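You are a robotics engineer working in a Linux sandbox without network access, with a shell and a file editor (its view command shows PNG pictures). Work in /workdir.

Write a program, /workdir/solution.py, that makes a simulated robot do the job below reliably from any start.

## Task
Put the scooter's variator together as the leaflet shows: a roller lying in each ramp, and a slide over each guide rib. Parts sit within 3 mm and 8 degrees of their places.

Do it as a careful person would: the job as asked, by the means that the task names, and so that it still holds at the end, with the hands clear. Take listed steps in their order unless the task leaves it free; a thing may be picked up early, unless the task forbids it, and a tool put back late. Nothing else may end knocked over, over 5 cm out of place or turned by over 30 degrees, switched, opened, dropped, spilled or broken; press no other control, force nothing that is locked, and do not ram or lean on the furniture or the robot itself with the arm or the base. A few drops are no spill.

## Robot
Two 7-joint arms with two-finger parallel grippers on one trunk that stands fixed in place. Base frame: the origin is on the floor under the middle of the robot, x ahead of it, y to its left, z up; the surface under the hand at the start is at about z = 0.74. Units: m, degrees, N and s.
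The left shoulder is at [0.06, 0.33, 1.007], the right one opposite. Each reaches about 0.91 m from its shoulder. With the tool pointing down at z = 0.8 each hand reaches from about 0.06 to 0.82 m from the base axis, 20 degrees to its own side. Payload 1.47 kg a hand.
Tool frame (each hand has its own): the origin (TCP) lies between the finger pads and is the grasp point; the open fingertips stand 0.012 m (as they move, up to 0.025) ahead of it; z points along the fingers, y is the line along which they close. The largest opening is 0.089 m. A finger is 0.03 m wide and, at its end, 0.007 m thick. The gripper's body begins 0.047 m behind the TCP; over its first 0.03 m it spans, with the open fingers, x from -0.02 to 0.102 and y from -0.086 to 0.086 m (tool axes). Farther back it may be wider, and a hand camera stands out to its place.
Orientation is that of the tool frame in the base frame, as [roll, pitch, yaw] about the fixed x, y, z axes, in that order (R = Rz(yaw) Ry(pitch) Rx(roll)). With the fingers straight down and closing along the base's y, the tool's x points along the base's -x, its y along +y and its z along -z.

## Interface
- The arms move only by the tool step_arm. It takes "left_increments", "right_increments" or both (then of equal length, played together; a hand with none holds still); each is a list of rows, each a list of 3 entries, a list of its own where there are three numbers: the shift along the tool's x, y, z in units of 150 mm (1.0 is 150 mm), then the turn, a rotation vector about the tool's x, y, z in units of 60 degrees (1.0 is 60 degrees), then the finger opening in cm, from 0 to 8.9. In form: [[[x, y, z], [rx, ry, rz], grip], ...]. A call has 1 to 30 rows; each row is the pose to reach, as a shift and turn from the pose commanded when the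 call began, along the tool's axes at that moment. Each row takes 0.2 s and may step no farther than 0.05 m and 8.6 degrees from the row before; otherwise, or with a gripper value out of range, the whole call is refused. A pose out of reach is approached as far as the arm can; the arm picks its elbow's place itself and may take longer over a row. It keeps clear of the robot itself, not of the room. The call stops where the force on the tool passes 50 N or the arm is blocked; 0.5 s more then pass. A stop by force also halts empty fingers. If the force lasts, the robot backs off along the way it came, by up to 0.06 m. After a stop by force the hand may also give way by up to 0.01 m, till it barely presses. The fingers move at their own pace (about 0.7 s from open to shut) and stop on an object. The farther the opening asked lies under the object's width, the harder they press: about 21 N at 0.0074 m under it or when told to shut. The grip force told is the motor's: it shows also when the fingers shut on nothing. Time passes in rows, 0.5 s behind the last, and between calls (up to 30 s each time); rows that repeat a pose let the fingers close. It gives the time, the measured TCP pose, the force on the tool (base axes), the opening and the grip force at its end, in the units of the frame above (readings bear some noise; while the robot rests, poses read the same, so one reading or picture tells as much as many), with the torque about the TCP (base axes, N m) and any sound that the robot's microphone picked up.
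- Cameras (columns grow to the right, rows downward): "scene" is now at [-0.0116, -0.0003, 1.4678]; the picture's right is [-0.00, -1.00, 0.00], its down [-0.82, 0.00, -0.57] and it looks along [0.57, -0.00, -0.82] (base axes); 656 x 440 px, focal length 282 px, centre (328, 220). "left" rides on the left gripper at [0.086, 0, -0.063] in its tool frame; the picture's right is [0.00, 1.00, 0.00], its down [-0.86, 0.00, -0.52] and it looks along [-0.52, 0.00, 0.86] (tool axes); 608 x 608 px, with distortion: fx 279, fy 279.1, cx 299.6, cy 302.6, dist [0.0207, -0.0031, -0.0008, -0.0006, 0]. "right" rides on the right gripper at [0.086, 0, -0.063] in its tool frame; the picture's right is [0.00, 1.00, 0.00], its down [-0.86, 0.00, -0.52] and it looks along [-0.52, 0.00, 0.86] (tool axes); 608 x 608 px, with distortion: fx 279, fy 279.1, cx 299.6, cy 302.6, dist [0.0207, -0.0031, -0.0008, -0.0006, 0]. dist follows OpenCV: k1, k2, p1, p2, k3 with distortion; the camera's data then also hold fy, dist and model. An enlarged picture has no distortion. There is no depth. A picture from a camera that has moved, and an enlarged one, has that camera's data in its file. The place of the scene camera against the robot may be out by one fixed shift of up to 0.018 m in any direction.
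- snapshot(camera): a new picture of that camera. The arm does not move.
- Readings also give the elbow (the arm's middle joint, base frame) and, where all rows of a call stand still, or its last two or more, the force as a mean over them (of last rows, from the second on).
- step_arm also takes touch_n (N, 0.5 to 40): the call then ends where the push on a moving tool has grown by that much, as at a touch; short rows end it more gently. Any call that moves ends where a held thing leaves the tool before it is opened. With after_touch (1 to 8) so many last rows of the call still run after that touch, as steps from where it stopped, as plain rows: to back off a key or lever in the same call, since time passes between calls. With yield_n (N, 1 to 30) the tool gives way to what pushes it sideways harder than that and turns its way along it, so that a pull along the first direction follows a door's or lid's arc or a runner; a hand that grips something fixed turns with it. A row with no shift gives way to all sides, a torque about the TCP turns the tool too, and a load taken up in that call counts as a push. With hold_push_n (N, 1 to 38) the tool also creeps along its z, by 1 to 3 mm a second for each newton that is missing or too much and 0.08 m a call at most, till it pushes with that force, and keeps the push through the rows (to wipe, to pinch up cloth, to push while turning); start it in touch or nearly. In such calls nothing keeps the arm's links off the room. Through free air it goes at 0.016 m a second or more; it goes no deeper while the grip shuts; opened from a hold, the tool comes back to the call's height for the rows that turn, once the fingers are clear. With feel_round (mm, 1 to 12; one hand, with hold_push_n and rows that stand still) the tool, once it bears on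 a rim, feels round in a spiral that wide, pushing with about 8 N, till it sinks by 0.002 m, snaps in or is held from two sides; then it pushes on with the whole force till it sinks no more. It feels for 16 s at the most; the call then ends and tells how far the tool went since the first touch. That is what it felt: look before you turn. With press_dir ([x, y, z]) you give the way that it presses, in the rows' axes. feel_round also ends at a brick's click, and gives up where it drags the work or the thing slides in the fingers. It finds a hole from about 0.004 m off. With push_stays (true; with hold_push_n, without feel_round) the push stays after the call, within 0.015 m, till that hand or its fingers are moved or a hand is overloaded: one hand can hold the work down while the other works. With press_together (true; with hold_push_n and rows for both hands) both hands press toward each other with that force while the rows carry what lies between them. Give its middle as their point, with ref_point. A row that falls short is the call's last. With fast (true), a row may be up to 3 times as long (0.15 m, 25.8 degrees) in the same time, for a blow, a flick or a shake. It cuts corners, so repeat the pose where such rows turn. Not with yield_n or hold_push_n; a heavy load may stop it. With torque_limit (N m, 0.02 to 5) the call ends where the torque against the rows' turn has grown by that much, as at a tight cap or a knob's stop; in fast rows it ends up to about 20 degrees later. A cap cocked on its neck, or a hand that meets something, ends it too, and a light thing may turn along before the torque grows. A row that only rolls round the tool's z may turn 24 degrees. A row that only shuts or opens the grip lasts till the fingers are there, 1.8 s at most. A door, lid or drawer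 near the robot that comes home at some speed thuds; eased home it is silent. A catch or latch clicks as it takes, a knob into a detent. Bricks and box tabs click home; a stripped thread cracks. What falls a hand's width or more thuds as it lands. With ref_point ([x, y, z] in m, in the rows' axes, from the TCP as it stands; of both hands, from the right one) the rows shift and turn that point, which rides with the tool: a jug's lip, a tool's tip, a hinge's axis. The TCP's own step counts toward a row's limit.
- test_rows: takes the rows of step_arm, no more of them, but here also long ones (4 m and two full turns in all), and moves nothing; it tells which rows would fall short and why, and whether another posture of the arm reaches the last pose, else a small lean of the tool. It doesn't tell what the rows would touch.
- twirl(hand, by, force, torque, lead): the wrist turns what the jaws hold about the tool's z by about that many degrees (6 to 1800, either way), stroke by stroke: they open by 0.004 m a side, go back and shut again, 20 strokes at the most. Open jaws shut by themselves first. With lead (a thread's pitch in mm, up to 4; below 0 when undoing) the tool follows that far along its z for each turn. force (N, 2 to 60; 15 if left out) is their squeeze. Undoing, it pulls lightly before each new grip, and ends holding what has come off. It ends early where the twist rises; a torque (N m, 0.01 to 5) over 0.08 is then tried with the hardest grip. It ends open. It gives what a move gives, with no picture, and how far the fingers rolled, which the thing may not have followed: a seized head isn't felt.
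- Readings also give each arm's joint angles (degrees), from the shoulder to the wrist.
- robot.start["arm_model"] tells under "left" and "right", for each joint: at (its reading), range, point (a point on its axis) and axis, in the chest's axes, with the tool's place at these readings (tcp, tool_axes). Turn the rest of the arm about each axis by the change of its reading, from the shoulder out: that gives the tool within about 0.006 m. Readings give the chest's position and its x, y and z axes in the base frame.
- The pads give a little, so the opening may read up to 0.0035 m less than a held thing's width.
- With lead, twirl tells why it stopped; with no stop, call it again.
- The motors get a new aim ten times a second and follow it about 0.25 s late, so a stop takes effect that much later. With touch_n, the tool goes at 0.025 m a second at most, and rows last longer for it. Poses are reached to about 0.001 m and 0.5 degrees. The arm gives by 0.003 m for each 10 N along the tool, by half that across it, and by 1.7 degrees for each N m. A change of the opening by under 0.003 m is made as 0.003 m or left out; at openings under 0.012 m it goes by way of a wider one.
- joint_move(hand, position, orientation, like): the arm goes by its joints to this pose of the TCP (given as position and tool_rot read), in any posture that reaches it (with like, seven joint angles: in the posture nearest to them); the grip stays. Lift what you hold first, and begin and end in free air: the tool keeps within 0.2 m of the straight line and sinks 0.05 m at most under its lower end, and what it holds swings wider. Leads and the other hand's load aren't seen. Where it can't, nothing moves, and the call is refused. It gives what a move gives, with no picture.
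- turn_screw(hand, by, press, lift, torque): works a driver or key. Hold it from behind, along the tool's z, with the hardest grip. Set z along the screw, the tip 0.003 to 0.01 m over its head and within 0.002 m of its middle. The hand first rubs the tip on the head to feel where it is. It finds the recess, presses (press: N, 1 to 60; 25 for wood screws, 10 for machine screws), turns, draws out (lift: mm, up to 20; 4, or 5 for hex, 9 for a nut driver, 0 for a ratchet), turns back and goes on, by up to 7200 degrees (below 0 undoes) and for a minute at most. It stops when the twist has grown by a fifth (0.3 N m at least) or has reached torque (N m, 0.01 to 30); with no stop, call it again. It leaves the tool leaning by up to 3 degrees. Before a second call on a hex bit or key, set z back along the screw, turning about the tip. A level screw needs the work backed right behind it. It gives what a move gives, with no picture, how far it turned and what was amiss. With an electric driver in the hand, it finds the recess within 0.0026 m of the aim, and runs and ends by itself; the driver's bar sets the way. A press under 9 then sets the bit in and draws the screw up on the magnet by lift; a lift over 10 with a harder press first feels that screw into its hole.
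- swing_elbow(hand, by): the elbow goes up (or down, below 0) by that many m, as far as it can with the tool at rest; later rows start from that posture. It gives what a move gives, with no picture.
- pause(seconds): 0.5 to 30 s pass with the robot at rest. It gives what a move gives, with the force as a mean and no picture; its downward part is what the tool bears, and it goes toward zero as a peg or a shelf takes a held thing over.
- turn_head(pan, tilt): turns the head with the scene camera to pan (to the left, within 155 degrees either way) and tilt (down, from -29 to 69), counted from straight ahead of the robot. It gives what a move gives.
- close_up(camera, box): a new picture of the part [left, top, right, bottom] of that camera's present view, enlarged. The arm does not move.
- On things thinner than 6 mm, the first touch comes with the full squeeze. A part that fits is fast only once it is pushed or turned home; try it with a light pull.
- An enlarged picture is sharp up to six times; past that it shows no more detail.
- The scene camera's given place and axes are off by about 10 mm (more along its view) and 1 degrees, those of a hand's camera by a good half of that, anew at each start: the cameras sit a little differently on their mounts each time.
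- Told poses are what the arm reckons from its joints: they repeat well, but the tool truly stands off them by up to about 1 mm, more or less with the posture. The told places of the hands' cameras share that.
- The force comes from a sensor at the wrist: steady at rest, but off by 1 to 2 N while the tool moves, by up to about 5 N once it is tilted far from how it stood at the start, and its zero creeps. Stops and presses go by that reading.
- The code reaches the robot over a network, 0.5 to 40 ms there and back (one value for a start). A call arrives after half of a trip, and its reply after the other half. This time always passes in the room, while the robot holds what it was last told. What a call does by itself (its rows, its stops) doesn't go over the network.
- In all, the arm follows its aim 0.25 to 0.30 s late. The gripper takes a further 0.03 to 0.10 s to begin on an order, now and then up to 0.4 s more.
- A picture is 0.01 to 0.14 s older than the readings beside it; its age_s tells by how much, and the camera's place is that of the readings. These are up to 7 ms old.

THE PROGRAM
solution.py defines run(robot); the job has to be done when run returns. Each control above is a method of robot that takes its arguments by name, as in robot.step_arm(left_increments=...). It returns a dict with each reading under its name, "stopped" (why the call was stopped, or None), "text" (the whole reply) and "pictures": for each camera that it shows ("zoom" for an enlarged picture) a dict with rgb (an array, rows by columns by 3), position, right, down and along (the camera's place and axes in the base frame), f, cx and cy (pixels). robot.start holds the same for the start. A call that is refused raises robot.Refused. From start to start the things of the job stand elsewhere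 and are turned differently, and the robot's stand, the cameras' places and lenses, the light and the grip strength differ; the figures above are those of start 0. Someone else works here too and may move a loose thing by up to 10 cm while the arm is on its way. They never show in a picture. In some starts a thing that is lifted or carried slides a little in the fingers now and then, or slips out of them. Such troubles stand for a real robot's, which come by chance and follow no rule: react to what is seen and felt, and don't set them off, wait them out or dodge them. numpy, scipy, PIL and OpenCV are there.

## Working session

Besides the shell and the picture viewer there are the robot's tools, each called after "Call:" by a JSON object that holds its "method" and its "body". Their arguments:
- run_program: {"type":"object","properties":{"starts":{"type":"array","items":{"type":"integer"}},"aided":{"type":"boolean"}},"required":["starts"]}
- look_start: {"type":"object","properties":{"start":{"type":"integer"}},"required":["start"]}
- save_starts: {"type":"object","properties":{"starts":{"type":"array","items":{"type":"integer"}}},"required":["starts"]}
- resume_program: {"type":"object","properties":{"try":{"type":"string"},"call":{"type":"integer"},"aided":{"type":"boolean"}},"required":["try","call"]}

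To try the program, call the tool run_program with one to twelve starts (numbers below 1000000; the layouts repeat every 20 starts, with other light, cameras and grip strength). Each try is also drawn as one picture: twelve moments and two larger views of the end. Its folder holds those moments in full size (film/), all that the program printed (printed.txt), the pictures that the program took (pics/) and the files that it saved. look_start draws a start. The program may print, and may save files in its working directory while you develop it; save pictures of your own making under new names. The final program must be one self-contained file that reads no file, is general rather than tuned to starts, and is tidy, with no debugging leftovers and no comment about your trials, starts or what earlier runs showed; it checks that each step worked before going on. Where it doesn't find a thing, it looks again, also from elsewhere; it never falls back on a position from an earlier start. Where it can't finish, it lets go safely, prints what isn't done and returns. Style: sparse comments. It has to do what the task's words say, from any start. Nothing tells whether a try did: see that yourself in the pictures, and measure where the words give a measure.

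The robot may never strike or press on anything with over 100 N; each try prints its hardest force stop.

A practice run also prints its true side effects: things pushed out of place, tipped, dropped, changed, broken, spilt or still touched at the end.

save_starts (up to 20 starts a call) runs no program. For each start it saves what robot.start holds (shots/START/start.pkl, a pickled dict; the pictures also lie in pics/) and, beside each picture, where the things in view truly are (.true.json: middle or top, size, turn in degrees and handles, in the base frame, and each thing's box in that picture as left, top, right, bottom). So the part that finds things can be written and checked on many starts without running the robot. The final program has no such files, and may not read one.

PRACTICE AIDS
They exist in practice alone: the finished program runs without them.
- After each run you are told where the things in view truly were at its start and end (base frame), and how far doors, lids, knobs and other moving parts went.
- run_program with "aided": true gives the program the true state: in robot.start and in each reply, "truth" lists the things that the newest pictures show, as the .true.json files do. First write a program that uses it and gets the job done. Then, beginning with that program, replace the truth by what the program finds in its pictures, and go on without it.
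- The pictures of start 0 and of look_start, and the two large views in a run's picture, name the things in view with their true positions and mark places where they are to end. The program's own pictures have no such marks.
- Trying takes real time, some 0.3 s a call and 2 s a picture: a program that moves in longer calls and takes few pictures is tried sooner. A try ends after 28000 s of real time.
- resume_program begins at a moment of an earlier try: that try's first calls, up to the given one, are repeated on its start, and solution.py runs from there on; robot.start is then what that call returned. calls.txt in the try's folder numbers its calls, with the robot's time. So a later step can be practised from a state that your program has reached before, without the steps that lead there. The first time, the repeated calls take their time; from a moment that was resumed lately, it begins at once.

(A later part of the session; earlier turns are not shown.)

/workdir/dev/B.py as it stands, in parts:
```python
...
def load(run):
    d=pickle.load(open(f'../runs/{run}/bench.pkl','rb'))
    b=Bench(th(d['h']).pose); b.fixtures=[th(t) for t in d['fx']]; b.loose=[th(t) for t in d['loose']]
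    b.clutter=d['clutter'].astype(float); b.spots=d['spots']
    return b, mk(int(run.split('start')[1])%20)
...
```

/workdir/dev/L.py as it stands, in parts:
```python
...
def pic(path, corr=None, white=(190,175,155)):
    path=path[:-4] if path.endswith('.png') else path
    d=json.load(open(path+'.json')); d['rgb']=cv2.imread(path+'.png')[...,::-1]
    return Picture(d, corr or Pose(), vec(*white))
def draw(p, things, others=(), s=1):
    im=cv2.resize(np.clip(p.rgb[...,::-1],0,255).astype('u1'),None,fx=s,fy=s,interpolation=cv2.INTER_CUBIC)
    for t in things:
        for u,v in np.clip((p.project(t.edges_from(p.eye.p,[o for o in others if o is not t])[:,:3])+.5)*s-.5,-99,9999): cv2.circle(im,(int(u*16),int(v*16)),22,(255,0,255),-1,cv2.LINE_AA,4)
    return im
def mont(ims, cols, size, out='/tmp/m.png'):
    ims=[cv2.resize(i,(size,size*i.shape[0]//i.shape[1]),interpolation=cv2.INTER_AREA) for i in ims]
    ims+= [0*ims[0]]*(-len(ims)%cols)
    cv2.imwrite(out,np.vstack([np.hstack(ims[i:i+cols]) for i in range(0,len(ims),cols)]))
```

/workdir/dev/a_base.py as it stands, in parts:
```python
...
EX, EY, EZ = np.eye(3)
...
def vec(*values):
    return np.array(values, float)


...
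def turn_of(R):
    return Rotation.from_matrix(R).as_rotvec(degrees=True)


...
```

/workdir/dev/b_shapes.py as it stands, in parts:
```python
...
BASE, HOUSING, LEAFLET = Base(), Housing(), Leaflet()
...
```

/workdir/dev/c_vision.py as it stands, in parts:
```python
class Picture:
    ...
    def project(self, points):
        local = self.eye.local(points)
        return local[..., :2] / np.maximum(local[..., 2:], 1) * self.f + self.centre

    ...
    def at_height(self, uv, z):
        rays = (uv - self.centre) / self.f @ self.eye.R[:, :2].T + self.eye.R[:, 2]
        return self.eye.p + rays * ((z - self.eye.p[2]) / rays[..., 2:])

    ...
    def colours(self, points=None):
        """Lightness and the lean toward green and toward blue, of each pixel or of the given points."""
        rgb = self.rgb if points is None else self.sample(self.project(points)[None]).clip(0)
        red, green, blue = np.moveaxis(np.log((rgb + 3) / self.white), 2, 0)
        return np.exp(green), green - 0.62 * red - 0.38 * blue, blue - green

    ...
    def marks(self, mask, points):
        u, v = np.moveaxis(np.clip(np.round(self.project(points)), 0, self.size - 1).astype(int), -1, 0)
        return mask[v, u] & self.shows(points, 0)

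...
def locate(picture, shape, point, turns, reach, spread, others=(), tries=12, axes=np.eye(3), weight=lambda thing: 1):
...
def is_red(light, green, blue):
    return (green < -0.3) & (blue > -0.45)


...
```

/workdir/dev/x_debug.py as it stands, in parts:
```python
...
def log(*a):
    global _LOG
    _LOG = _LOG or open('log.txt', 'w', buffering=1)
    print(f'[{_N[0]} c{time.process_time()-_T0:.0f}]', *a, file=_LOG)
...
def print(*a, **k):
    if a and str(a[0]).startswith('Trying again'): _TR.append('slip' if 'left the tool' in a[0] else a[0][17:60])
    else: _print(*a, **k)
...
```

```bash
cd /workdir/dev; cat L.py y1.py; cat c_vision.py
```

```text
import json, glob, os, sys, pickle
D=os.path.dirname(os.path.abspath(__file__))
for _f in 'a_base b_shapes c_vision d_arm e_plan f_task'.split(): exec(compile(open(f'{D}/{_f}.py').read(),_f+'.py','exec'))
np.set_printoptions(suppress=True, precision=1, linewidth=200)
def pic(path, corr=None, white=(190,175,155)):
    path=path[:-4] if path.endswith('.png') else path
    d=json.load(open(path+'.json')); d['rgb']=cv2.imread(path+'.png')[...,::-1]
    return Picture(d, corr or Pose(), vec(*white))
def draw(p, things, others=(), s=1):
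    im=cv2.resize(np.clip(p.rgb[...,::-1],0,255).astype('u1'),None,fx=s,fy=s,interpolation=cv2.INTER_CUBIC)
    for t in things:
        for u,v in np.clip((p.project(t.edges_from(p.eye.p,[o for o in others if o is not t])[:,:3])+.5)*s-.5,-99,9999): cv2.circle(im,(int(u*16),int(v*16)),22,(255,0,255),-1,cv2.LINE_AA,4)
    return im
def mont(ims, cols, size, out='/tmp/m.png'):
    ims=[cv2.resize(i,(size,size*i.shape[0]//i.shape[1]),interpolation=cv2.INTER_AREA) for i in ims]
    ims+= [0*ims[0]]*(-len(ims)%cols)
    cv2.imwrite(out,np.vstack([np.hstack(ims[i:i+cols]) for i in range(0,len(ims),cols)]))
from L import *
import re,time
def cases(run,kind='roller',w='w14'):
    n=int(run.split('start')[1]); st=pickle.load(open(f'../shots/{n}/start.pkl','rb'))
    told={}
    for a in ('left','right'):
        P=Pose(Rotation.from_euler('xyz',st[a+'_tool_rot'],degrees=True).as_matrix(),1000*np.array(st[a+'_position']))
        f=glob.glob(f'../runs/{run}/pics/000_{a}.png')
        told[a]=P.inverse()@(pic(f[0]).told if f else Picture(st['pictures'][a],Pose(),1).told)
    corr={}; out=[]; held=None; cur=None
    for l in open(f'../runs/{run}/log.txt'):
        V=[vec(*m.replace(',',' ').split()) for m in re.findall(r'\[([-\d. ,e]+)\]',l)]
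        if 'calibrate True' in l: corr['right' if corr else 'left']=Pose(turn(V[1]),V[0])
        if 'plan take' in l: cur=('left' if ' left ' in l else 'right') if kind in l and w in l else None; held=None
        if 'inspect held' in l and cur:
            k=int(l[1:].split()[0]); out.append((run,k,cur,told[cur],corr[cur],V[0] if held is None else held,V[0])); held=V[0]
    return out
def getpic(run,k,corr):
    calls=[int(l.split()[0]) for l in open(f'../runs/{run}/calls.txt') if 'close_up' in l]
    fs=sorted(glob.glob(f'../runs/{run}/pics/*zoom.png'),key=lambda f:int(os.path.basename(f).split('_')[0])); assert len(fs)==len(calls),(len(fs),len(calls))
    return pic(fs[calls.index(k)],corr)
RUNS=sorted(os.path.basename(r) for r in glob.glob('../runs/02[56]_*'))
def fit(p,tool,model,held,gate=0.72):
    guess=tool@Pose(turn(EX*90),held); others=[Thing(Fingers(14),tool)]; spread=(2,1,2,.1,15,.1)
    t=Thing(model,*refine([(p,model)],guess,2,spread,others,tool.R))
    if t.score<gate:
        t=max(t,locate(p,model,guess.p,[guess.R],8,spread,others,axes=tool.R),key=lambda f:f.score)
    return t
def variant(n):
    return type('R',(Roller,),dict(barrels=Roller.barrels*n))()
if __name__=='__main__':
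    models={n:variant(n) for n in (1,3,5,8)}; res=[]
    for run in RUNS[int(sys.argv[1])::2]:
        for c in cases(run):
            _,k,arm,told,corr,before,after=c; p=getpic(run,k,corr); tool=p.told@told.inverse()
            r={}
            for n,m in models.items():
                ts=[fit(p,tool,m,before+d*vec(.7,0,.7)) for d in (0,-3,3,-6,6)]
                r[n]=[(tool.local(t.pose.p),t.score) for t in ts]
            res.append((run,k,before,after,r))
    pickle.dump(res,open(f'/tmp/y1_{sys.argv[1]}.pkl','wb'))


class Picture:
    def __init__(self, data, correction, white):
        axes = Rotation.from_matrix(np.array([data["right"], data["down"], data["along"]]).T).as_matrix()
        self.told = Pose(axes, 1000 * np.array(data["position"]))
        self.eye, self.white = self.told @ correction, white
        self.f, self.centre = data["f"], vec(data["cx"], data["cy"]) - 0.5
        self.rgb = cv2.GaussianBlur(np.asarray(data["rgb"], np.float32), (0, 0), 0.8)
        self.size = vec(*self.rgb.shape[1::-1])

    def project(self, points):
        local = self.eye.local(points)
        return local[..., :2] / np.maximum(local[..., 2:], 1) * self.f + self.centre

    def shows(self, points, margin=4):
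        uv = self.project(points)
        return ((uv > margin) & (uv < self.size - margin)).all(-1)

    def scale(self, point):
        return self.f / self.eye.local(point)[2]

    def at_height(self, uv, z):
        rays = (uv - self.centre) / self.f @ self.eye.R[:, :2].T + self.eye.R[:, 2]
        return self.eye.p + rays * ((z - self.eye.p[2]) / rays[..., 2:])

    def sample(self, uv, cell=1.0):
        rgb = self.rgb if cell < 1.5 else cv2.GaussianBlur(self.rgb, (0, 0), 0.4 * cell)
        return cv2.remap(rgb, uv.astype(np.float32), None, cv2.INTER_CUBIC, borderMode=cv2.BORDER_REPLICATE)

    def colours(self, points=None):
        """Lightness and the lean toward green and toward blue, of each pixel or of the given points."""
        rgb = self.rgb if points is None else self.sample(self.project(points)[None]).clip(0)
        red, green, blue = np.moveaxis(np.log((rgb + 3) / self.white), 2, 0)
        return np.exp(green), green - 0.62 * red - 0.38 * blue, blue - green

    def colour_agreement(self, thing, others):
        points = thing.pose(0.8 * thing.shape.edges[:, :3])
        front = points + 0.5 * thing.shape.radius * unit(self.eye.p - points)
        hidden = np.any([other.hides(front, self.eye.p) for other in others], axis=0)
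        right = thing.shape.coloured(*self.colours(points))[0] & ~hidden
        return min(1, right.sum() / (1 + (~hidden).sum()) / thing.shape.fill)

    def covered(self, things, z, margin):
        """The pixels where one of the things stands before the level z."""
        rows, columns = self.rgb.shape[:2]
        points = self.at_height(np.mgrid[1:columns + 1:3, 1:rows + 1:3].T, z)
        mask = np.any([thing.hides(points.reshape(-1, 3), self.eye.p, margin) for thing in things], axis=0)
        return mask.reshape(points.shape[:2]).repeat(3, 0).repeat(3, 1)[:rows, :columns]

    def holes(self, z):
        """The pixels in dark spots about as wide as the sleeve's bore."""
        scale, light = self.scale(self.at_height(self.size / 2, z)), self.rgb.max(2) + 5
        wide, narrow = (np.ones((int(width * scale) + 1,) * 2) for width in (16, 5))
        dark = cv2.morphologyEx(light, cv2.MORPH_CLOSE, wide) > 2 * light
        return ndimage.binary_opening(dark, narrow)

    def marks(self, mask, points):
        u, v = np.moveaxis(np.clip(np.round(self.project(points)), 0, self.size - 1).astype(int), -1, 0)
        return mask[v, u] & self.shows(points, 0)

    def trace(self, edges):
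        uv = self.project(edges[:, :3])
        along = unit(self.project(edges[:, :3] + 0.01 * edges[:, 3:]) - uv)
        return uv, along, along[:, ::-1] * [-1, 1]

    def nearest_steps(self, uv, along, across, reach):
        """How many pixels across each edge the likeliest step in colour lies; nan where there is none."""
        offsets = np.arange(-np.ceil(reach) - 1, np.ceil(reach) + 1.1, 0.5)
        lines = [self.sample((uv + k * along)[:, None] + offsets[:, None] * across[:, None]) for k in (-1.5, 0, 1.5)]
        profile = sum(lines) / 3
        light = profile[:, 1:-1].mean(2) + 30
        step = norm(profile[:, 2:] - profile[:, :-2]) / light
        askew = norm(lines[0] - lines[2])[:, 1:-1] / 3 / light
        before, peak, after = step[:, :-2], step[:, 1:-1], step[:, 2:]
        found = (peak > before) & (peak >= after) & (peak > 0.025) & (askew[:, 1:-1] < 0.6 * peak)
        at = offsets[2:-2] + found * 0.25 * (before - after) / np.minimum(before - 2 * peak + after, -1e-9)
        weight = found * peak / (peak + 0.1) * np.exp(-3 * (at / reach) ** 2)
        return np.where(found.any(1), (weight * at).sum(1) / (weight.sum(1) + 1e-9), np.nan)

    def edge_field(self, uv, cell, half):
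        """The directions of edges, as doubled angles, on a grid round a pixel."""
        steps = np.arange(-half, half + 1) * cell
        patch = np.log(np.maximum(self.sample(uv + np.dstack(np.meshgrid(steps, steps)), cell), 0) + 25)
        gy, gx = np.gradient(patch, axis=(0, 1))
        field = np.dstack([(gx * gx - gy * gy).sum(2), 2 * (gx * gy).sum(2)])
        energy = (gx * gx + gy * gy).sum(2)
        field /= (0.4 * energy + 0.6 * cv2.GaussianBlur(energy, (0, 0), 2) + 0.05 ** 2)[..., None]
        return cv2.GaussianBlur(field, (0, 0), 0.8)


def match(picture, shape, point, turns, reach, others=()):
    """The shape in each of the turns, shifted on the level to where it suits the picture; best first."""
    grain = max(shape.grain, 0.8 / picture.scale(point))
    cell = grain * picture.scale(point)
    models = [Thing(shape, Pose(R, point)).edges_from(picture.eye.p, others) for R in turns]
    middle = np.vstack(models + [np.r_[point, EX]])[:, :3].mean(0)
    origin = picture.project(middle)
    half = int(abs(picture.project(np.vstack(models)[:, :3]) - origin).max(initial=0) / cell) + 2
    shift = int(reach / grain) + 1
    field = picture.edge_field(origin, cell, half + shift)
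    far = 0.08 * (np.mgrid[-shift:shift + 1, -shift:shift + 1] ** 2).sum(0) / shift ** 2
    things = []
    for R, edges in zip(turns, models):
        uv, _, across = picture.trace(edges)
        (u, v), (nx, ny) = np.round((uv - origin) / cell).astype(int).T + half, across.T
        template = np.zeros((2 * half + 1, 2 * half + 1, 2), np.float32)
        np.add.at(template, (v, u), np.c_[nx * nx - ny * ny, 2 * nx * ny])
        _, score, _, at = cv2.minMaxLoc(cv2.matchTemplate(field, template, cv2.TM_CCORR) / (len(u) + 10) - far)
        moved = picture.at_height(origin + (vec(*at) - shift) * cell, middle[2])
        things.append(Thing(shape, Pose(R, point + moved - middle), score))
    return sorted(things, key=lambda thing: -thing.score)


def refine(views, pose, reach, spread, others=(), axes=np.eye(3)):
    """Draw a pose onto the edges in views (pairs of picture and shape). spread tells how far it may shift along and
    turn about the axes. Gives the pose and the share of the edges that the pictures bear out."""
    start = pose
    hold = np.kron(np.eye(2), axes.T) / np.array(spread, float)[:, None]
    for count in range(30):
        slopes, misses, hits = [], [], []
        for picture, shape in views:
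            edges = Thing(shape, pose).edges_from(picture.eye.p, others)
            edges = edges[picture.shows(edges[:, :3])]
            if len(edges) < 15:
                return start, 0.0
            pixels = max(2.5, reach * picture.scale(pose.p))
            uv, along, across = picture.trace(edges)
            miss = picture.nearest_steps(uv, along, across, pixels)
            local = picture.eye.local(edges[:, :3])
            slope = np.c_[across, -(across * local[:, :2]).sum(1) / local[:, 2]] @ picture.eye.R.T * picture.f / local[:, 2:]
            weight = np.nan_to_num(0.5 / (1 + (miss / (0.5 * pixels)) ** 2))
            slopes.append(np.c_[slope, np.radians(np.cross(edges[:, :3] - pose.p, slope))] * weight[:, None])
            misses.append(np.nan_to_num(miss) * weight)
            hits.append(np.nan_to_num(np.exp(-0.5 * (miss / max(1, 0.18 * picture.scale(pose.p))) ** 2)))
        back = hold @ np.r_[start.p - pose.p, turn_of(start.R @ pose.R.T)]
        step = np.linalg.lstsq(np.vstack(slopes + [hold]), np.concatenate(misses + [back]), rcond=None)[0]
        pose = Pose(turn(step[3:]) @ pose.R, pose.p + step[:3])
        if count > 20 or abs(np.vstack(slopes) @ step).max() < 0.04 * pixels:
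            if pixels == 2.5:
                break
            reach *= 0.55
    return pose, np.concatenate(hits).mean()


def locate(picture, shape, point, turns, reach, spread, others=(), tries=12, axes=np.eye(3), weight=lambda thing: 1):
    best = Thing(shape, Pose(None, point))
    for count, thing in enumerate(match(picture, shape, point, turns, reach, others)[:tries]):
        thing = match(picture, shape, thing.pose.p, [thing.pose.R], 5 * shape.grain, others)[0]
        pose, score = refine([(picture, shape)], thing.pose, 3 * shape.grain, spread, others, axes)
        score *= weight(Thing(shape, pose))
        if score > best.score:
            best = Thing(shape, pose, score)
        if count >= 3 and best.score > 0.75:
            break
    return best


def is_mat(light, green, blue):
    return (between(green, 0.06, 0.33) < 0) & (blue > -0.3)


def is_wood(light, green, blue):
    return (between(green, -0.09, 0.05) < 0) & (between(blue, -0.5, -0.17) < 0)


def is_red(light, green, blue):
    return (green < -0.3) & (blue > -0.45)


def grounded(thing, eye, table, known):
    """The thing moved along the line of sight till it rests on the table or on a known thing."""
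    ray = unit(thing.pose.p - eye)
    points = thing.pose(thing.shape.edges[:, :3])
    back = np.arange(0, 90, 0.5)
    shifts = ((table - points[:, 2].min()) / ray[2] - back)[:, None] * ray
    gaps = either(*[other.distance(points + shifts[:, None]).min(1) for other in known])
    return Thing(thing.shape, thing.pose.shifted(shifts[np.argmin(back - 6 * np.minimum(gaps, -1))]), thing.score)


def detect(picture, shape, mask, level, others, ground=None):
    """The parts of one shape that account for the blobs of a mask; they lie near a level and amid the ground."""
    def own(thing):
        return thing.hides(picture.at_height(blob, level - 34), picture.eye.p, 3)

    def weight(thing):
        return picture.colour_agreement(thing, others) * (own(thing).mean() > 0.3)

    blobs = cv2.morphologyEx(mask.astype(np.uint8), cv2.MORPH_OPEN, np.ones((2, 2)))
    _, labels, stats, centres = cv2.connectedComponentsWithStats(blobs)
    found = []
    for label in range(1, len(stats)):
        middle = picture.at_height(centres[label], level)
        size = shape.radius * picture.scale(middle)
        if size < 4 or stats[label, 2:4].max() > 6 * size or stats[label, 4] < 0.12 * size ** 2:
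            continue
        if ground is not None and picture.marks(ground, middle + circle(1.6 * shape.radius, 0, 4)[:, :3]).mean() < 0.35:
            continue
        blob = np.argwhere(labels == label)[:, ::-1]
        while len(blob) >= 0.12 * size ** 2:
            thing = locate(picture, shape, picture.at_height(blob.mean(0), level), shape.turns,
                           shape.radius + 6 * (shape is SLEEVE), (10, 10, 5, 8, 8, 15), others + found, 6, weight=weight)
            if thing.score < 0.5 or not picture.shows(thing.pose(shape.edges[:, :3])).all():
                break
            found.append(thing)
            blob = blob[~own(thing)]
    return found


def on_bench(picture, shapes, table, known):
    """The parts that a picture shows beside the known things, the surest first."""
    colours = picture.colours()
    ground = is_mat(*colours) | is_wood(*colours) | is_red(*colours) | PLATE.coloured(*colours)
    free = ~picture.covered(known, table + 14, 2.5)
    paper = picture.covered([thing for thing in known if isinstance(thing.shape, Leaflet)], table, 0)
    found = []
    for shape in shapes:
        mask = shape.coloured(*colours) & free & ~(paper & (shape in (SLEEVE, SLIDE)))
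        if shape is SLEEVE:
            mask |= picture.holes(table + 38) & ~picture.covered(known, table + 28, 6)
        found += detect(picture, shape, mask, table + 14, known + found, ground)
    found.sort(key=lambda thing: -thing.score)
    return [grounded(thing.levelled(), picture.eye.p, table, known) for thing in found]


def in_housing(picture, shape, known):
    """The parts that lie astray in or on the housing, which is the first of the known things."""
    housing = known[0].pose
    if shape in (SLEEVE, PLATE):
        fits = [locate(picture, shape, housing(point), shape.turns, 25, (10, 10, 10, 15, 15, 15), known, 4)
                for point in circle(28, 56, 30)[:, :3]]
        fits = [thing.levelled() for thing in fits if known[0].distance(thing.pose(shape.edges[:, :3])).min() > -3
                and thing.distance(housing(np.linspace(45 * EZ, 70 * EZ))).min() > 3]
        return sorted(fits, key=lambda thing: thing.score)[-1:]
    level = housing.p[2] + (44 if shape is ROLLER else 58)
    rows, columns = picture.rgb.shape[:2]
    out = norm(picture.at_height(np.mgrid[:columns, :rows].T, level - 6)[..., :2] - housing.p[:2])
    free = ~picture.covered(known[shape is ROLLER:], level - 6, 1.5) & (out < (60 if shape is ROLLER else 45))
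    return [thing.levelled() for thing in detect(picture, shape, shape.coloured(*picture.colours()) & free, level, known)]


def along_fingers(picture, roller, closing):
    """A held roller's pose, shifted along the fingers to where its green ends; glare may hide its other side."""
    ahead, steps = unit(np.cross(closing, roller.p - picture.eye.p)), np.arange(-15, 26, 0.1)
    green = picture.colours(roller.p + steps[:, None] * ahead)[1][0].clip(0.1, 0.4)
    drops = np.correlate(green, np.r_[np.ones(120), np.full(40, -3)])
    return roller.shifted((steps[120 + drops.argmax()] - 9) * ahead)
```

View /workdir/runs/034_start86/pics/006_zoom.png

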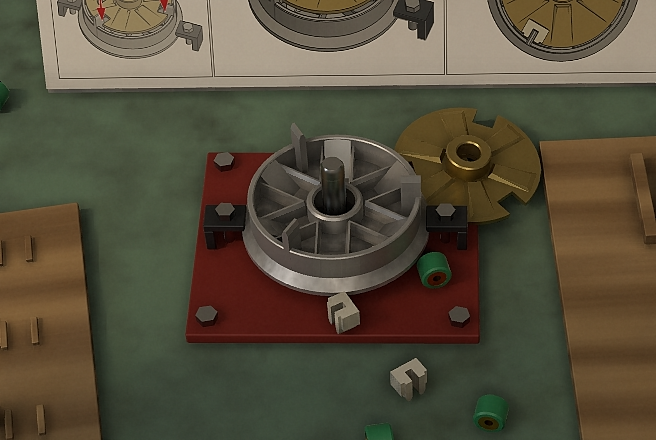

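```bash
cd /workdir/dev; cat > q1.py <<'E'
from L import *
run='../runs/034_start86/pics/'
wide=pic(run+'005_scene'); picture=pic(run+'006_zoom')
grid = np.mgrid[150:1000:3, -700:700:3, 748:749].T[0]
red = ndimage.binary_opening(wide.marks(is_red(*wide.colours()), grid), np.ones((3, 3)))
labels, count = ndimage.label(ndimage.binary_closing(red, np.ones((19, 19))))
areas = [grid[labels == label + 1] for label in range(count)]
middles = [(area.min(0) + area.max(0)) / 2 for area in areas if len(area) > 500]
print(middles,[len(a) for a in areas])
middle=sorted(middles,key=lambda p:abs(p[1]))[0]
ims=[]
for dz in (-25,-5,15,35):
    h=locate(picture, HOUSING, middle + dz * EZ, HOUSING.turns, 70, (30, 30, 30, 5, 5, 5), tries=4)
    print(dz,h.score,h.pose.p,turn_of(h.pose.R), wide.at_height(wide.project(h.pose.p), 740))
    ims.append(draw(picture,[h]))
mont(ims,2,656)
E
python3 q1.py; ls ../shots | tr '\n' ' '; cat a_base.py
```

```text
[array([694.5,  69.5, 748. ])] [1247]
-25 0.8289928839311795 [664.2  63.9 776.1] [-0.1 -0.8 29.9] [699.3  67.2 740. ]
-5 0.8298093547492639 [663.7  63.9 776.5] [-0.1 -0.7 29.9] [699.2  67.3 740. ]
15 0.8270290733977003 [663.5  63.9 776.7] [-0.1 -0.7 29.9] [699.1  67.3 740. ]
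35 0.830094697030835 [663.3  63.9 777.1] [-0.  -0.8 29.9] [699.2  67.3 740. ]
0 1 10 11 12 13 14 15 16 17 18 19 2 20 21 23 24 25 26 27 28 3 30 31 32 33 34 35 36 37 38 39 4 42 49 5 6 65 7 8 9 import heapq
from collections import namedtuple
from contextlib import suppress
from functools import lru_cache, reduce

import cv2
import numpy as np
from scipy import ndimage
from scipy.spatial.transform import Rotation

# Lengths are in mm and angles in degrees.
EX, EY, EZ = np.eye(3)
DOWN = np.diag([-1.0, 1.0, -1.0])
NEVER = float("inf")
SURE = 0.62
SLACK = 2.4


class Trouble(Exception):
    pass


def vec(*values):
    return np.array(values, float)


def norm(v):
    return np.linalg.norm(v, axis=-1)


def unit(v):
    return v / np.maximum(norm(v), 1e-12)[..., None]


def wrap(angle, period=360):
    return (angle + period / 2) % period - period / 2


def heading(v):
    return np.degrees(np.arctan2(v[1], v[0]))


def angle_between(a, b):
    return np.degrees(np.arccos(np.clip(unit(a) @ unit(b), -1, 1)))


def turn(rotvec):
    return cv2.Rodrigues(np.radians(np.asarray(rotvec, float)))[0]


def turn_of(R):
    return Rotation.from_matrix(R).as_rotvec(degrees=True)


def swing(a, b):
    """The rotation vector of the shortest turn from direction a to direction b."""
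    return unit(np.cross(a, b) + 1e-9 * EX) * angle_between(a, b)


def hand_axes(yaw, tilt=0.0):
    """Fingers down, turned by yaw; a positive tilt raises the camera's side."""
    return turn(EZ * yaw) @ DOWN @ turn(EY * tilt)


class Pose:
    def __init__(self, R=None, p=(0, 0, 0)):
        self.R = np.eye(3) if R is None else R
        self.p = np.array(p, float)

    def __matmul__(self, other):
        return Pose(self.R @ other.R, self.R @ other.p + self.p)

    def __call__(self, points):
        return points @ self.R.T + self.p

    def local(self, points):
        return (points - self.p) @ self.R

    def inverse(self):
        return Pose(self.R.T, -self.p @ self.R)

    def shifted(self, by):
        return Pose(self.R, self.p + by)

    def near(self, other, distance, angle):
        return norm(other.p - self.p) < distance and norm(turn_of(other.R @ self.R.T)) < angle

    def toward(self, other, share):
        return Pose(turn(share * turn_of(other.R @ self.R.T)) @ self.R, self.p + share * (other.p - self.p))


MOUNT = Pose(np.array([[0, 1, 0], [-0.85585, 0, -0.51723], [-0.51723, 0, 0.85585]]).T, (86.3, 0, -62.85))


def fingertip(gap):
    """How far the fingertips stand ahead of the TCP at an opening."""
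    return np.sqrt(55.5 ** 2 - (gap / 2 - 9) ** 2) - 30.47
```

Call:
{"method": "save_starts", "body": {"starts": [86]}}

```text
shots/86: start.pkl, pics/000_scene.true.json, pics/000_right.true.json, pics/000_left.true.json
```

```bash
cd /workdir; python3 - <<'E'
import json,pickle,glob,numpy as np
d=json.load(open('shots/86/pics/000_scene.true.json'))
for t in (d if isinstance(d,list) else d.get('things',d)): print(str(t)[:200])
for n in sorted(int(x.split('/')[1]) for x in glob.glob('shots/*')):
    s=pickle.load(open(f'shots/{n}/start.pkl','rb'))
    print(n,s['chest position'],np.round(s['pictures']['scene']['position'],3),round(s['pictures']['scene']['f']),end=' | ')
    d=json.load(open(f'shots/{n}/pics/000_scene.true.json'))
    for t in (d if isinstance(d,list) else d.get('things',d)):
        if 'housing' in str(t.get('name')): print({k:v for k,v in t.items() if k in('middle','top')},end='')
    print()
E
```

```text
{'name': 'green roller', 'centre': [0.762, 0.293, 0.749], 'size': [0.018, 0.014, 0.018], 'yaw': 74.0, 'tilt': 0, 'foot_top_z': [0.74, 0.758]}
{'name': 'green roller', 'centre': [0.498, 0.254, 0.758], 'size': [0.018, 0.014, 0.018], 'yaw': 100.0, 'tilt': 144, 'foot_top_z': [0.746, 0.77], 'box': [233, 225, 239, 232]}
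{'name': 'green roller', 'centre': [0.487, 0.036, 0.749], 'size': [0.018, 0.014, 0.018], 'yaw': 11.0, 'tilt': 0, 'foot_top_z': [0.74, 0.758]}
{'name': 'green roller', 'centre': [0.506, -0.025, 0.749], 'size': [0.018, 0.014, 0.018], 'yaw': -102.0, 'tilt': 0, 'foot_top_z': [0.74, 0.758], 'box': [319, 220, 325, 227]}
{'name': 'green roller', 'centre': [0.698, 0.303, 0.749], 'size': [0.018, 0.014, 0.018], 'yaw': 139.0, 'tilt': 0, 'foot_top_z': [0.74, 0.758]}
{'name': 'green roller', 'centre': [0.604, 0.007, 0.757], 'size': [0.018, 0.014, 0.018], 'yaw': -76.0, 'tilt': 0, 'foot_top_z': [0.748, 0.766]}
{'name': 'steel sleeve', 'centre': [0.459, -0.19, 0.752], 'size': [0.024, 0.023, 0.038], 'yaw': -87.0, 'tilt': 90, 'foot_top_z': [0.735, 0.769], 'box': [370, 225, 380, 239]}
{'name': 'ramp plate', 'centre': [0.694, -0.014, 0.759], 'size': [0.091, 0.092, 0.014], 'yaw': -17.0, 'tilt': 7, 'foot_top_z': [0.745, 0.774], 'box': [304, 173, 328, 192]}
{'name': 'white slide', 'centre': [0.56, -0.3, 0.748], 'size': [0.012, 0.018, 0.017], 'yaw': -95.0, 'tilt': 0, 'foot_top_z': [0.74, 0.757]}
{'name': 'white slide', 'centre': [0.57, 0.059, 0.756], 'size': [0.012, 0.018, 0.017], 'yaw': 120.0, 'tilt': 0, 'foot_top_z': [0.748, 0.765]}
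{'name': 'white slide', 'centre': [0.529, 0.02, 0.748], 'size': [0.012, 0.018, 0.017], 'yaw': -145.0, 'tilt': 0, 'foot_top_z': [0.74, 0.757]}
{'name': 'roller board', 'centre': [0.554, 0.279, 0.746], 'size': [0.15, 0.2, 0.012], 'yaw': -78.0, 'tilt': 0, 'foot_top_z': [0.74, 0.752], 'box': [208, 192, 258, 248]}
{'name': 'slide board', 'centre': [0.607, -0.147, 0.748], 'size': [0.16, 0.24, 0.017], 'yaw': -86.0, 'tilt': 0, 'foot_top_z': [0.74, 0.757], 'box': [328, 174, 386, 230]}
{'name': 'orange lead', 'centre': [0.519, -0.342, 0.742], 'corners': [[0.448, -0.324, 0.742], [0.449, -0.359, 0.742], [0.609, -0.366, 0.746], [0.609, -0.318, 0.746]], 'top_z': 0.746, 'box': [402, 196,
{'name': 'orange plug', 'centre': [0.629, -0.318, 0.746], 'size': [0.013, 0.013, 0.045], 'yaw': -90.0, 'tilt': 90, 'foot_top_z': [0.74, 0.753], 'box': [398, 188, 403, 197]}
{'name': 'orange plug', 'centre': [0.629, -0.366, 0.746], 'size': [0.013, 0.013, 0.045], 'yaw': -90.0, 'tilt': 90, 'foot_top_z': [0.74, 0.753], 'box': [411, 187, 416, 197]}
0 [-0.0001, 0.0001, 1.0071] [-0.012 -0.     1.468] 282 | 
1 [-0.0001, -0.0002, 1.007] [-0.015 -0.002  1.465] 261 | 
2 [-0.0001, 0.0001, 1.0071] [-0.009  0.011  1.472] 324 | 
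3 [-0.0, 0.0001, 1.007] [-0.022 -0.03   1.463] 300 | 
4 [-0.0, 0.0001, 1.0069] [-0.004 -0.008  1.477] 341 | 
5 [0.0001, -0.0, 1.007] [-0.014 -0.012  1.466] 274 | 
6 [-0.0, -0.0001, 1.0071] [0.004 0.018 1.49 ] 308 | 
7 [-0.0001, 0.0001, 1.007] [-0.012  0.002  1.467] 309 | 
8 [0.0001, 0.0, 1.007] [-0.007 -0.009  1.473] 269 | 
9 [-0.0001, -0.0001, 1.0069] [-0.013  0.015  1.468] 257 | 
10 [0.0, -0.0, 1.0069] [-0.014 -0.01   1.466] 291 | 
11 [-0.0001, 0.0, 1.0071] [-0.009  0.005  1.471] 254 | 
12 [-0.0001, -0.0, 1.0068] [-0.022 -0.017  1.46 ] 322 | 
13 [0.0001, 0.0, 1.0071] [-0.018  0.002  1.461] 291 | 
14 [-0.0001, -0.0001, 1.0071] [-0.015  0.014  1.465] 324 | 
15 [-0.0001, 0.0002, 1.0071] [-0.022 -0.019  1.46 ] 339 | 
16 [-0.0001, -0.0001, 1.0068] [-0.022 -0.     1.458] 313 | 
17 [-0.0001, 0.0002, 1.007] [-0.018 -0.002  1.462] 271 | 
18 [0.0, 0.0001, 1.0069] [-0.007 -0.01   1.473] 284 | 
19 [0.0, 0.0001, 1.0072] [-0.018 -0.012  1.463] 253 | 
20 [0.0001, -0.0001, 1.0069] [-0.013  0.004  1.466] 294 | 
21 [-0.0001, -0.0001, 1.007] [-0.016 -0.005  1.464] 305 | 
23 [0.0, -0.0, 1.0069] [-0.021 -0.03   1.464] 296 | 
24 [0.0001, -0.0, 1.007] [-0.005 -0.009  1.476] 291 | 
25 [-0.0001, 0.0, 1.007] [-0.016 -0.002  1.464] 271 | 
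26 [0.0001, 0.0, 1.0069] [-4.000e-03 -1.000e-03  1.477e+00] 276 | 
27 [-0.0002, 0.0001, 1.007] [-0.013 -0.006  1.466] 308 | 
28 [-0.0001, 0.0001, 1.007] [-0.007 -0.008  1.473] 290 | 
30 [-0.0001, -0.0002, 1.007] [-0.015 -0.006  1.465] 282 | 
31 [-0.0, 0.0001, 1.007] [-0.013  0.013  1.467] 308 | 
32 [0.0001, -0.0001, 1.0069] [-0.021 -0.015  1.46 ] 304 | 
33 [-0.0001, 0.0001, 1.0069] [-0.021  0.008  1.46 ] 338 | 
34 [-0.0, -0.0, 1.0072] [-0.017  0.019  1.464] 330 | 
35 [0.0, 0.0, 1.0068] [-0.022 -0.021  1.46 ] 259 | 
36 [0.0001, -0.0001, 1.0071] [-0.022 -0.002  1.458] 267 | 
37 [0.0001, -0.0002, 1.0072] [-0.022 -0.019  1.46 ] 270 | 
38 [0.0, 0.0001, 1.0069] [-0.007 -0.009  1.474] 311 | 
39 [-0.0, 0.0001, 1.0071] [-0.016 -0.006  1.463] 295 | 
42 [0.0001, -0.0002, 1.0071] [-0.005  0.034  1.482] 260 | 
49 [-0.0001, -0.0001, 1.0071] [-0.016  0.031  1.469] 256 | 
65 [0.0001, -0.0, 1.0069] [-0.015 -0.004  1.464] 318 | 
86 [-0.0001, -0.0001, 1.007] [-0.006 -0.007  1.474] 265 | 
```

```bash
cd /workdir/dev; cat > q2.py <<'E'
from L import *
import re
runs=sorted(glob.glob('../runs/03[0124]_*')+glob.glob('../runs/02[56]_*'))[int(sys.argv[1])::2]
grid = np.mgrid[150:1000:3, -700:700:3, 748:749].T[0]
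for r in runs:
    try:
        wide=pic(r+'/pics/005_scene'); picture=pic(r+'/pics/006_zoom')
    except Exception as e: continue
    l=[l for l in open(r+'/log.txt') if 'measure_housing' in l][0]
    true=vec(*re.findall(r'\[([-\d. ]+)\]',l)[0].split())
    red = ndimage.binary_opening(wide.marks(is_red(*wide.colours()), grid), np.ones((3, 3)))
    labels, count = ndimage.label(ndimage.binary_closing(red, np.ones((19, 19))))
    areas = [grid[labels == label + 1] for label in range(count)]
    middles = [(area.min(0) + area.max(0)) / 2 for area in areas if len(area) > 500]
    middle=sorted(middles,key=lambda p:abs(p[1]))[0]
    h=max((locate(picture, HOUSING, middle + dz * EZ, HOUSING.turns, 70, (30, 30, 30, 5, 5, 5), tries=4) for dz in (-25,-5,15,35)),key=lambda t:t.score)
    print(r[8:],f'{h.score:.2f}',max(map(len,areas)),'drop',(h.pose.p-true).round(),'ray',(wide.at_height(wide.project(h.pose.p), 740)-true).round()[:2],flush=True)
E
(python3 q2.py 0 > /tmp/q0 & python3 q2.py 1 > /tmp/q1; wait); sort /tmp/q0 /tmp/q1
```

```text
025_start23 0.80 1427 drop [-10. -17.  24.] ray [  7. -20.]
025_start24 0.81 1182 drop [1. 8. 6.] ray [6. 9.]
025_start26 0.80 1186 drop [ 17. -13.  23.] ray [ 37. -11.]
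025_start28 0.82 1297 drop [ -1. -15.  17.] ray [ 13. -17.]
025_start32 0.84 1375 drop [ 6. 26. 18.] ray [19. 27.]
025_start35 0.82 1271 drop [-30.  17.   6.] ray [-27.  17.]
025_start38 0.81 1274 drop [-6. 12.  5.] ray [-2. 11.]
025_start39 0.83 1383 drop [-17.  15.   5.] ray [-14.  15.]
026_start20 0.83 1284 drop [  2. -12.  19.] ray [ 17. -13.]
026_start21 0.84 1387 drop [32. -1. 11.] ray [39. -1.]
026_start25 0.82 1226 drop [-2. -8.  6.] ray [ 1. -8.]
026_start27 0.81 1161 drop [14. 17.  7.] ray [18. 17.]
026_start30 0.82 1437 drop [-12.  -4.  38.] ray [14. -7.]
026_start31 0.79 1437 drop [ 5.  9. 19.] ray [20.  9.]
026_start33 0.83 1434 drop [-5. -2. 17.] ray [ 5. -3.]
026_start34 0.80 1365 drop [ -9. -15.  14.] ray [  1. -14.]
026_start36 0.82 1414 drop [-7. 13.  8.] ray [-2. 13.]
026_start37 0.85 1314 drop [-8.  4. 18.] ray [3. 3.]
026_start42 0.77 1114 drop [-35.   8.  21.] ray [-19.  10.]
026_start49 0.82 1340 drop [-31.  -8.  12.] ray [-23.  -6.]
030_start39 0.82 1396 drop [-17.  16.   5.] ray [-14.  16.]
030_start43 0.83 1517 drop [10.  9. 16.] ray [21.  7.]
030_start46 0.83 1197 drop [-8. -9. 15.] ray [ 4. -8.]
030_start47 0.82 1398 drop [  0. -25.  11.] ray [  7. -26.]
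030_start51 0.75 1197 drop [-19.   4.   4.] ray [-16.   4.]
030_start55 0.84 1546 drop [ 1. -3. 15.] ray [11. -4.]
030_start58 0.80 1292 drop [ 9. -6. 14.] ray [21. -6.]
030_start59 0.81 1392 drop [15.  4. 12.] ray [23.  3.]
031_start40 0.85 1346 drop [-16.   8.  16.] ray [-4.  8.]
031_start41 0.79 1145 drop [5. 1. 8.] ray [9. 0.]
031_start44 0.84 1135 drop [ 2.  5. 14.] ray [13.  6.]
031_start45 0.82 1182 drop [-9.  2. 11.] ray [-3.  1.]
031_start48 0.82 1325 drop [15.  5.  3.] ray [18.  5.]
031_start50 0.84 1278 drop [ 5. -5. 28.] ray [25. -7.]
031_start52 0.85 1340 drop [ 8. -9. 26.] ray [26. -9.]
031_start53 0.84 1470 drop [ 8.  1. 25.] ray [24. -1.]
031_start54 0.81 1278 drop [ 6.  9. 13.] ray [16. 11.]
031_start62 0.77 1093 drop [-0.  2.  6.] ray [3. 3.]
031_start69 0.84 1538 drop [ 22. -19.  19.] ray [ 37. -17.]
031_start75 0.81 1297 drop [18.  5. 16.] ray [30.  4.]
032_start56 0.85 1414 drop [  6. -15.  10.] ray [ 12. -16.]
032_start57 0.85 1410 drop [ 12. -16.   6.] ray [ 15. -16.]
032_start60 0.86 1314 drop [ 3. -6. 11.] ray [10. -6.]
032_start61 0.85 1581 drop [-11.   8.  24.] ray [4. 7.]
032_start63 0.80 1199 drop [-12.   1.  14.] ray [-2. -1.]
032_start64 0.80 1120 drop [-7.  6. -9.] ray [-17.   5.]
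032_start65 0.85 1442 drop [ 4. -5. 16.] ray [15. -6.]
032_start66 0.78 1190 drop [ 2. 16. 22.] ray [21. 19.]
032_start68 0.85 1278 drop [-3.  3. -2.] ray [-6.  4.]
032_start70 0.81 1312 drop [-5. 17. -0.] ray [-6. 17.]
032_start74 0.81 1294 drop [ 5. -1.  5.] ray [ 8. -1.]
032_start78 0.83 1481 drop [-13.  -2.  22.] ray [ 5. -3.]
034_start67 0.85 1414 drop [-19.   1.   5.] ray [-16.   1.]
034_start71 0.80 1286 drop [  4.  22. -12.] ray [-6. 21.]
034_start72 0.83 1244 drop [15.  2.  8.] ray [19.  2.]
034_start73 0.82 1228 drop [-9. -2. 20.] ray [ 3. -4.]
034_start79 0.83 1506 drop [-1. -6. 21.] ray [13. -7.]
034_start82 0.81 1055 drop [-14.   5.  -6.] ray [-20.   4.]
034_start84 0.81 1178 drop [  1. -24.   4.] ray [  3. -24.]
034_start85 0.79 1053 drop [8. 4. 1.] ray [9. 4.]
034_start86 0.83 1247 drop [27. -0. 39.] ray [63.  3.]
034_start89 0.85 1404 drop [ 13. -12.   2.] ray [ 14. -12.]
034_start95 0.81 1258 drop [ 12. -14.  15.] ray [ 22. -15.]
034_start98 0.79 1308 drop [ 16. -10.  22.] ray [ 36. -11.]
```

```bash
cd /workdir; grep -n "TROUBLE\|STOP\|SOUND" runs/034_start79/log.txt | head -8; n=$(grep -n "TROUBLE" runs/034_start79/log.txt | head -1 | cut -d: -f1); sed -n "$((n-22)),$((n+6))p" runs/034_start79/log.txt | cut -c1-200
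```

```text
109:[127 c69]   STOP stopped in row 8 (left hand): the held thing left the tool; the commanded pose is now the measured one
110:[127 c69] TROUBLE the left arm was stopped: stopped in row 8 (left hand): the held thing left the tool; the commanded pose is now the measured one [ 27.5   4.9  -3.6 128.9   3.7  55.6 -51. ] [433.8 153.4 857.6] yaw-252 tilt-4 roll9 
111:[128 c69]   SOUND thud, thud
267:[305 c173] TROUBLE a roller is not to be found
305:[347 c205] TROUBLE a roller is not to be found
343:[389 c238] TROUBLE a roller is not to be found
381:[435 c278] TROUBLE a roller is not to be found
419:[477 c313] TROUBLE a roller is not to be found
[106 c65] set_opening 6 gap13.9 F[0.0, 0.0, 0.1] sq21.1
[108 c65]     inspect s0.83 c1.0 d [-0.6  0.1 -0.7] [-0.  0. -0.]
[108 c65] inspect held [-9.7  0.2 27.4]
[108 c65]   plan put a roller down cost0.4 0.0s [474.9 -14.5 810.6] yaw-240 tilt15 roll0 seatTrue clr1.7
[110 c66]     inspect s0.80 c0.8 d [-0.9  1.2 -2.3] [-0. -0. -0.]
[110 c66] inspect held [-11.8   0.4  29.1]
[111 c66]     refit_h s0.84  d [ 0.6 -0.5  0.1] [-0.1 -0.1  0.1]
[111 c66]   plan put a roller down cost1.1 0.0s [474.8 -14.2 812. ] yaw-240 tilt15 roll-0 seatTrue clr2.1
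[113 c66] feel left0.0 err[-0.1  0.6  0.3] F[-0.4, 0.7, -0.2] q[ 35.  19.   4. 126.  11.  22. -32.]
[114 c66] set_opening 16.4 gap15.8 F[-0.2, 0.5, -0.1] sq0.1
[117 c66]     confirm s0.83 c1.0 d [-0.  -0.1  0. ] [ 0.2 -0.4  0.9]
[117 c67] note Roller r25.95 a89.9 z39.22 zaxis0.4/88.9 yaw90.4 SEATED
[117 c67]   plan look there cost4.8 0.0s left [395.9 256.7 865.1] yaw-220 tilt0 roll0
[119 c67]     examine Roller [380.1 271.1 748.6] up[-0.0, 1.0, -0.01] yaw138 s0.92 c1.0 d [1.3 0.1 0.4] 
[119 c68]   plan take a roller cost3.4 1.1s left [391.4 260.8 770.8] yaw-222 tilt-15 roll0 w14 open26.0 clr4.3
[121 c69]     close_i s0.94 c1.0 d [ 0.1 -0.4  0.2] [ 0.  -0.  -0.1]
[123 c69] feel left0.0 err[-0.4  0.5  0.3] F[0.0, -0.2, -0.2] q[ 24.   7.  -8. 144.  -8.  42. -21.]
[124 c69] set_opening 6 gap13.9 F[0.0, -0.1, -0.3] sq22.0
[126 c69]     inspect s0.93 c0.9 d [-0.9  0.8 -0.7] [ 0. -0.  0.]
[126 c69] inspect held [-10.1  -0.   26.3]
[126 c69]   plan put a roller down cost1.1 0.0s [500.3 -14.2 811.6] yaw60 tilt15 roll-0 seatTrue clr1.7
[127 c69]   STOP stopped in row 8 (left hand): the held thing left the tool; the commanded pose is now the measured one
[127 c69] TROUBLE the left arm was stopped: stopped in row 8 (left hand): the held thing left the tool; the commanded pose is now the measured one [ 27.5   4.9  -3.6 128.9   3.7  55.6 -51. ] [433.8 15
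[128 c69]   SOUND thud, thud
[128 c69] set_opening 6 gap5.3 F[-0.2, 0.2, -0.1] sq0.1
[139 c83] survey 
   Leaflet [617.8 -25.4 741.2] up[0.85, -0.0, 0.52] yaw1 s0.00
   Base [487.1 -35.8 739.2] up[0.0, -0.0, 1.0] yaw90 s0.00
   Board [ 453.  -227.1  739.2] up[0.0, 0.0, 1.0] yaw-87 s0.93
```

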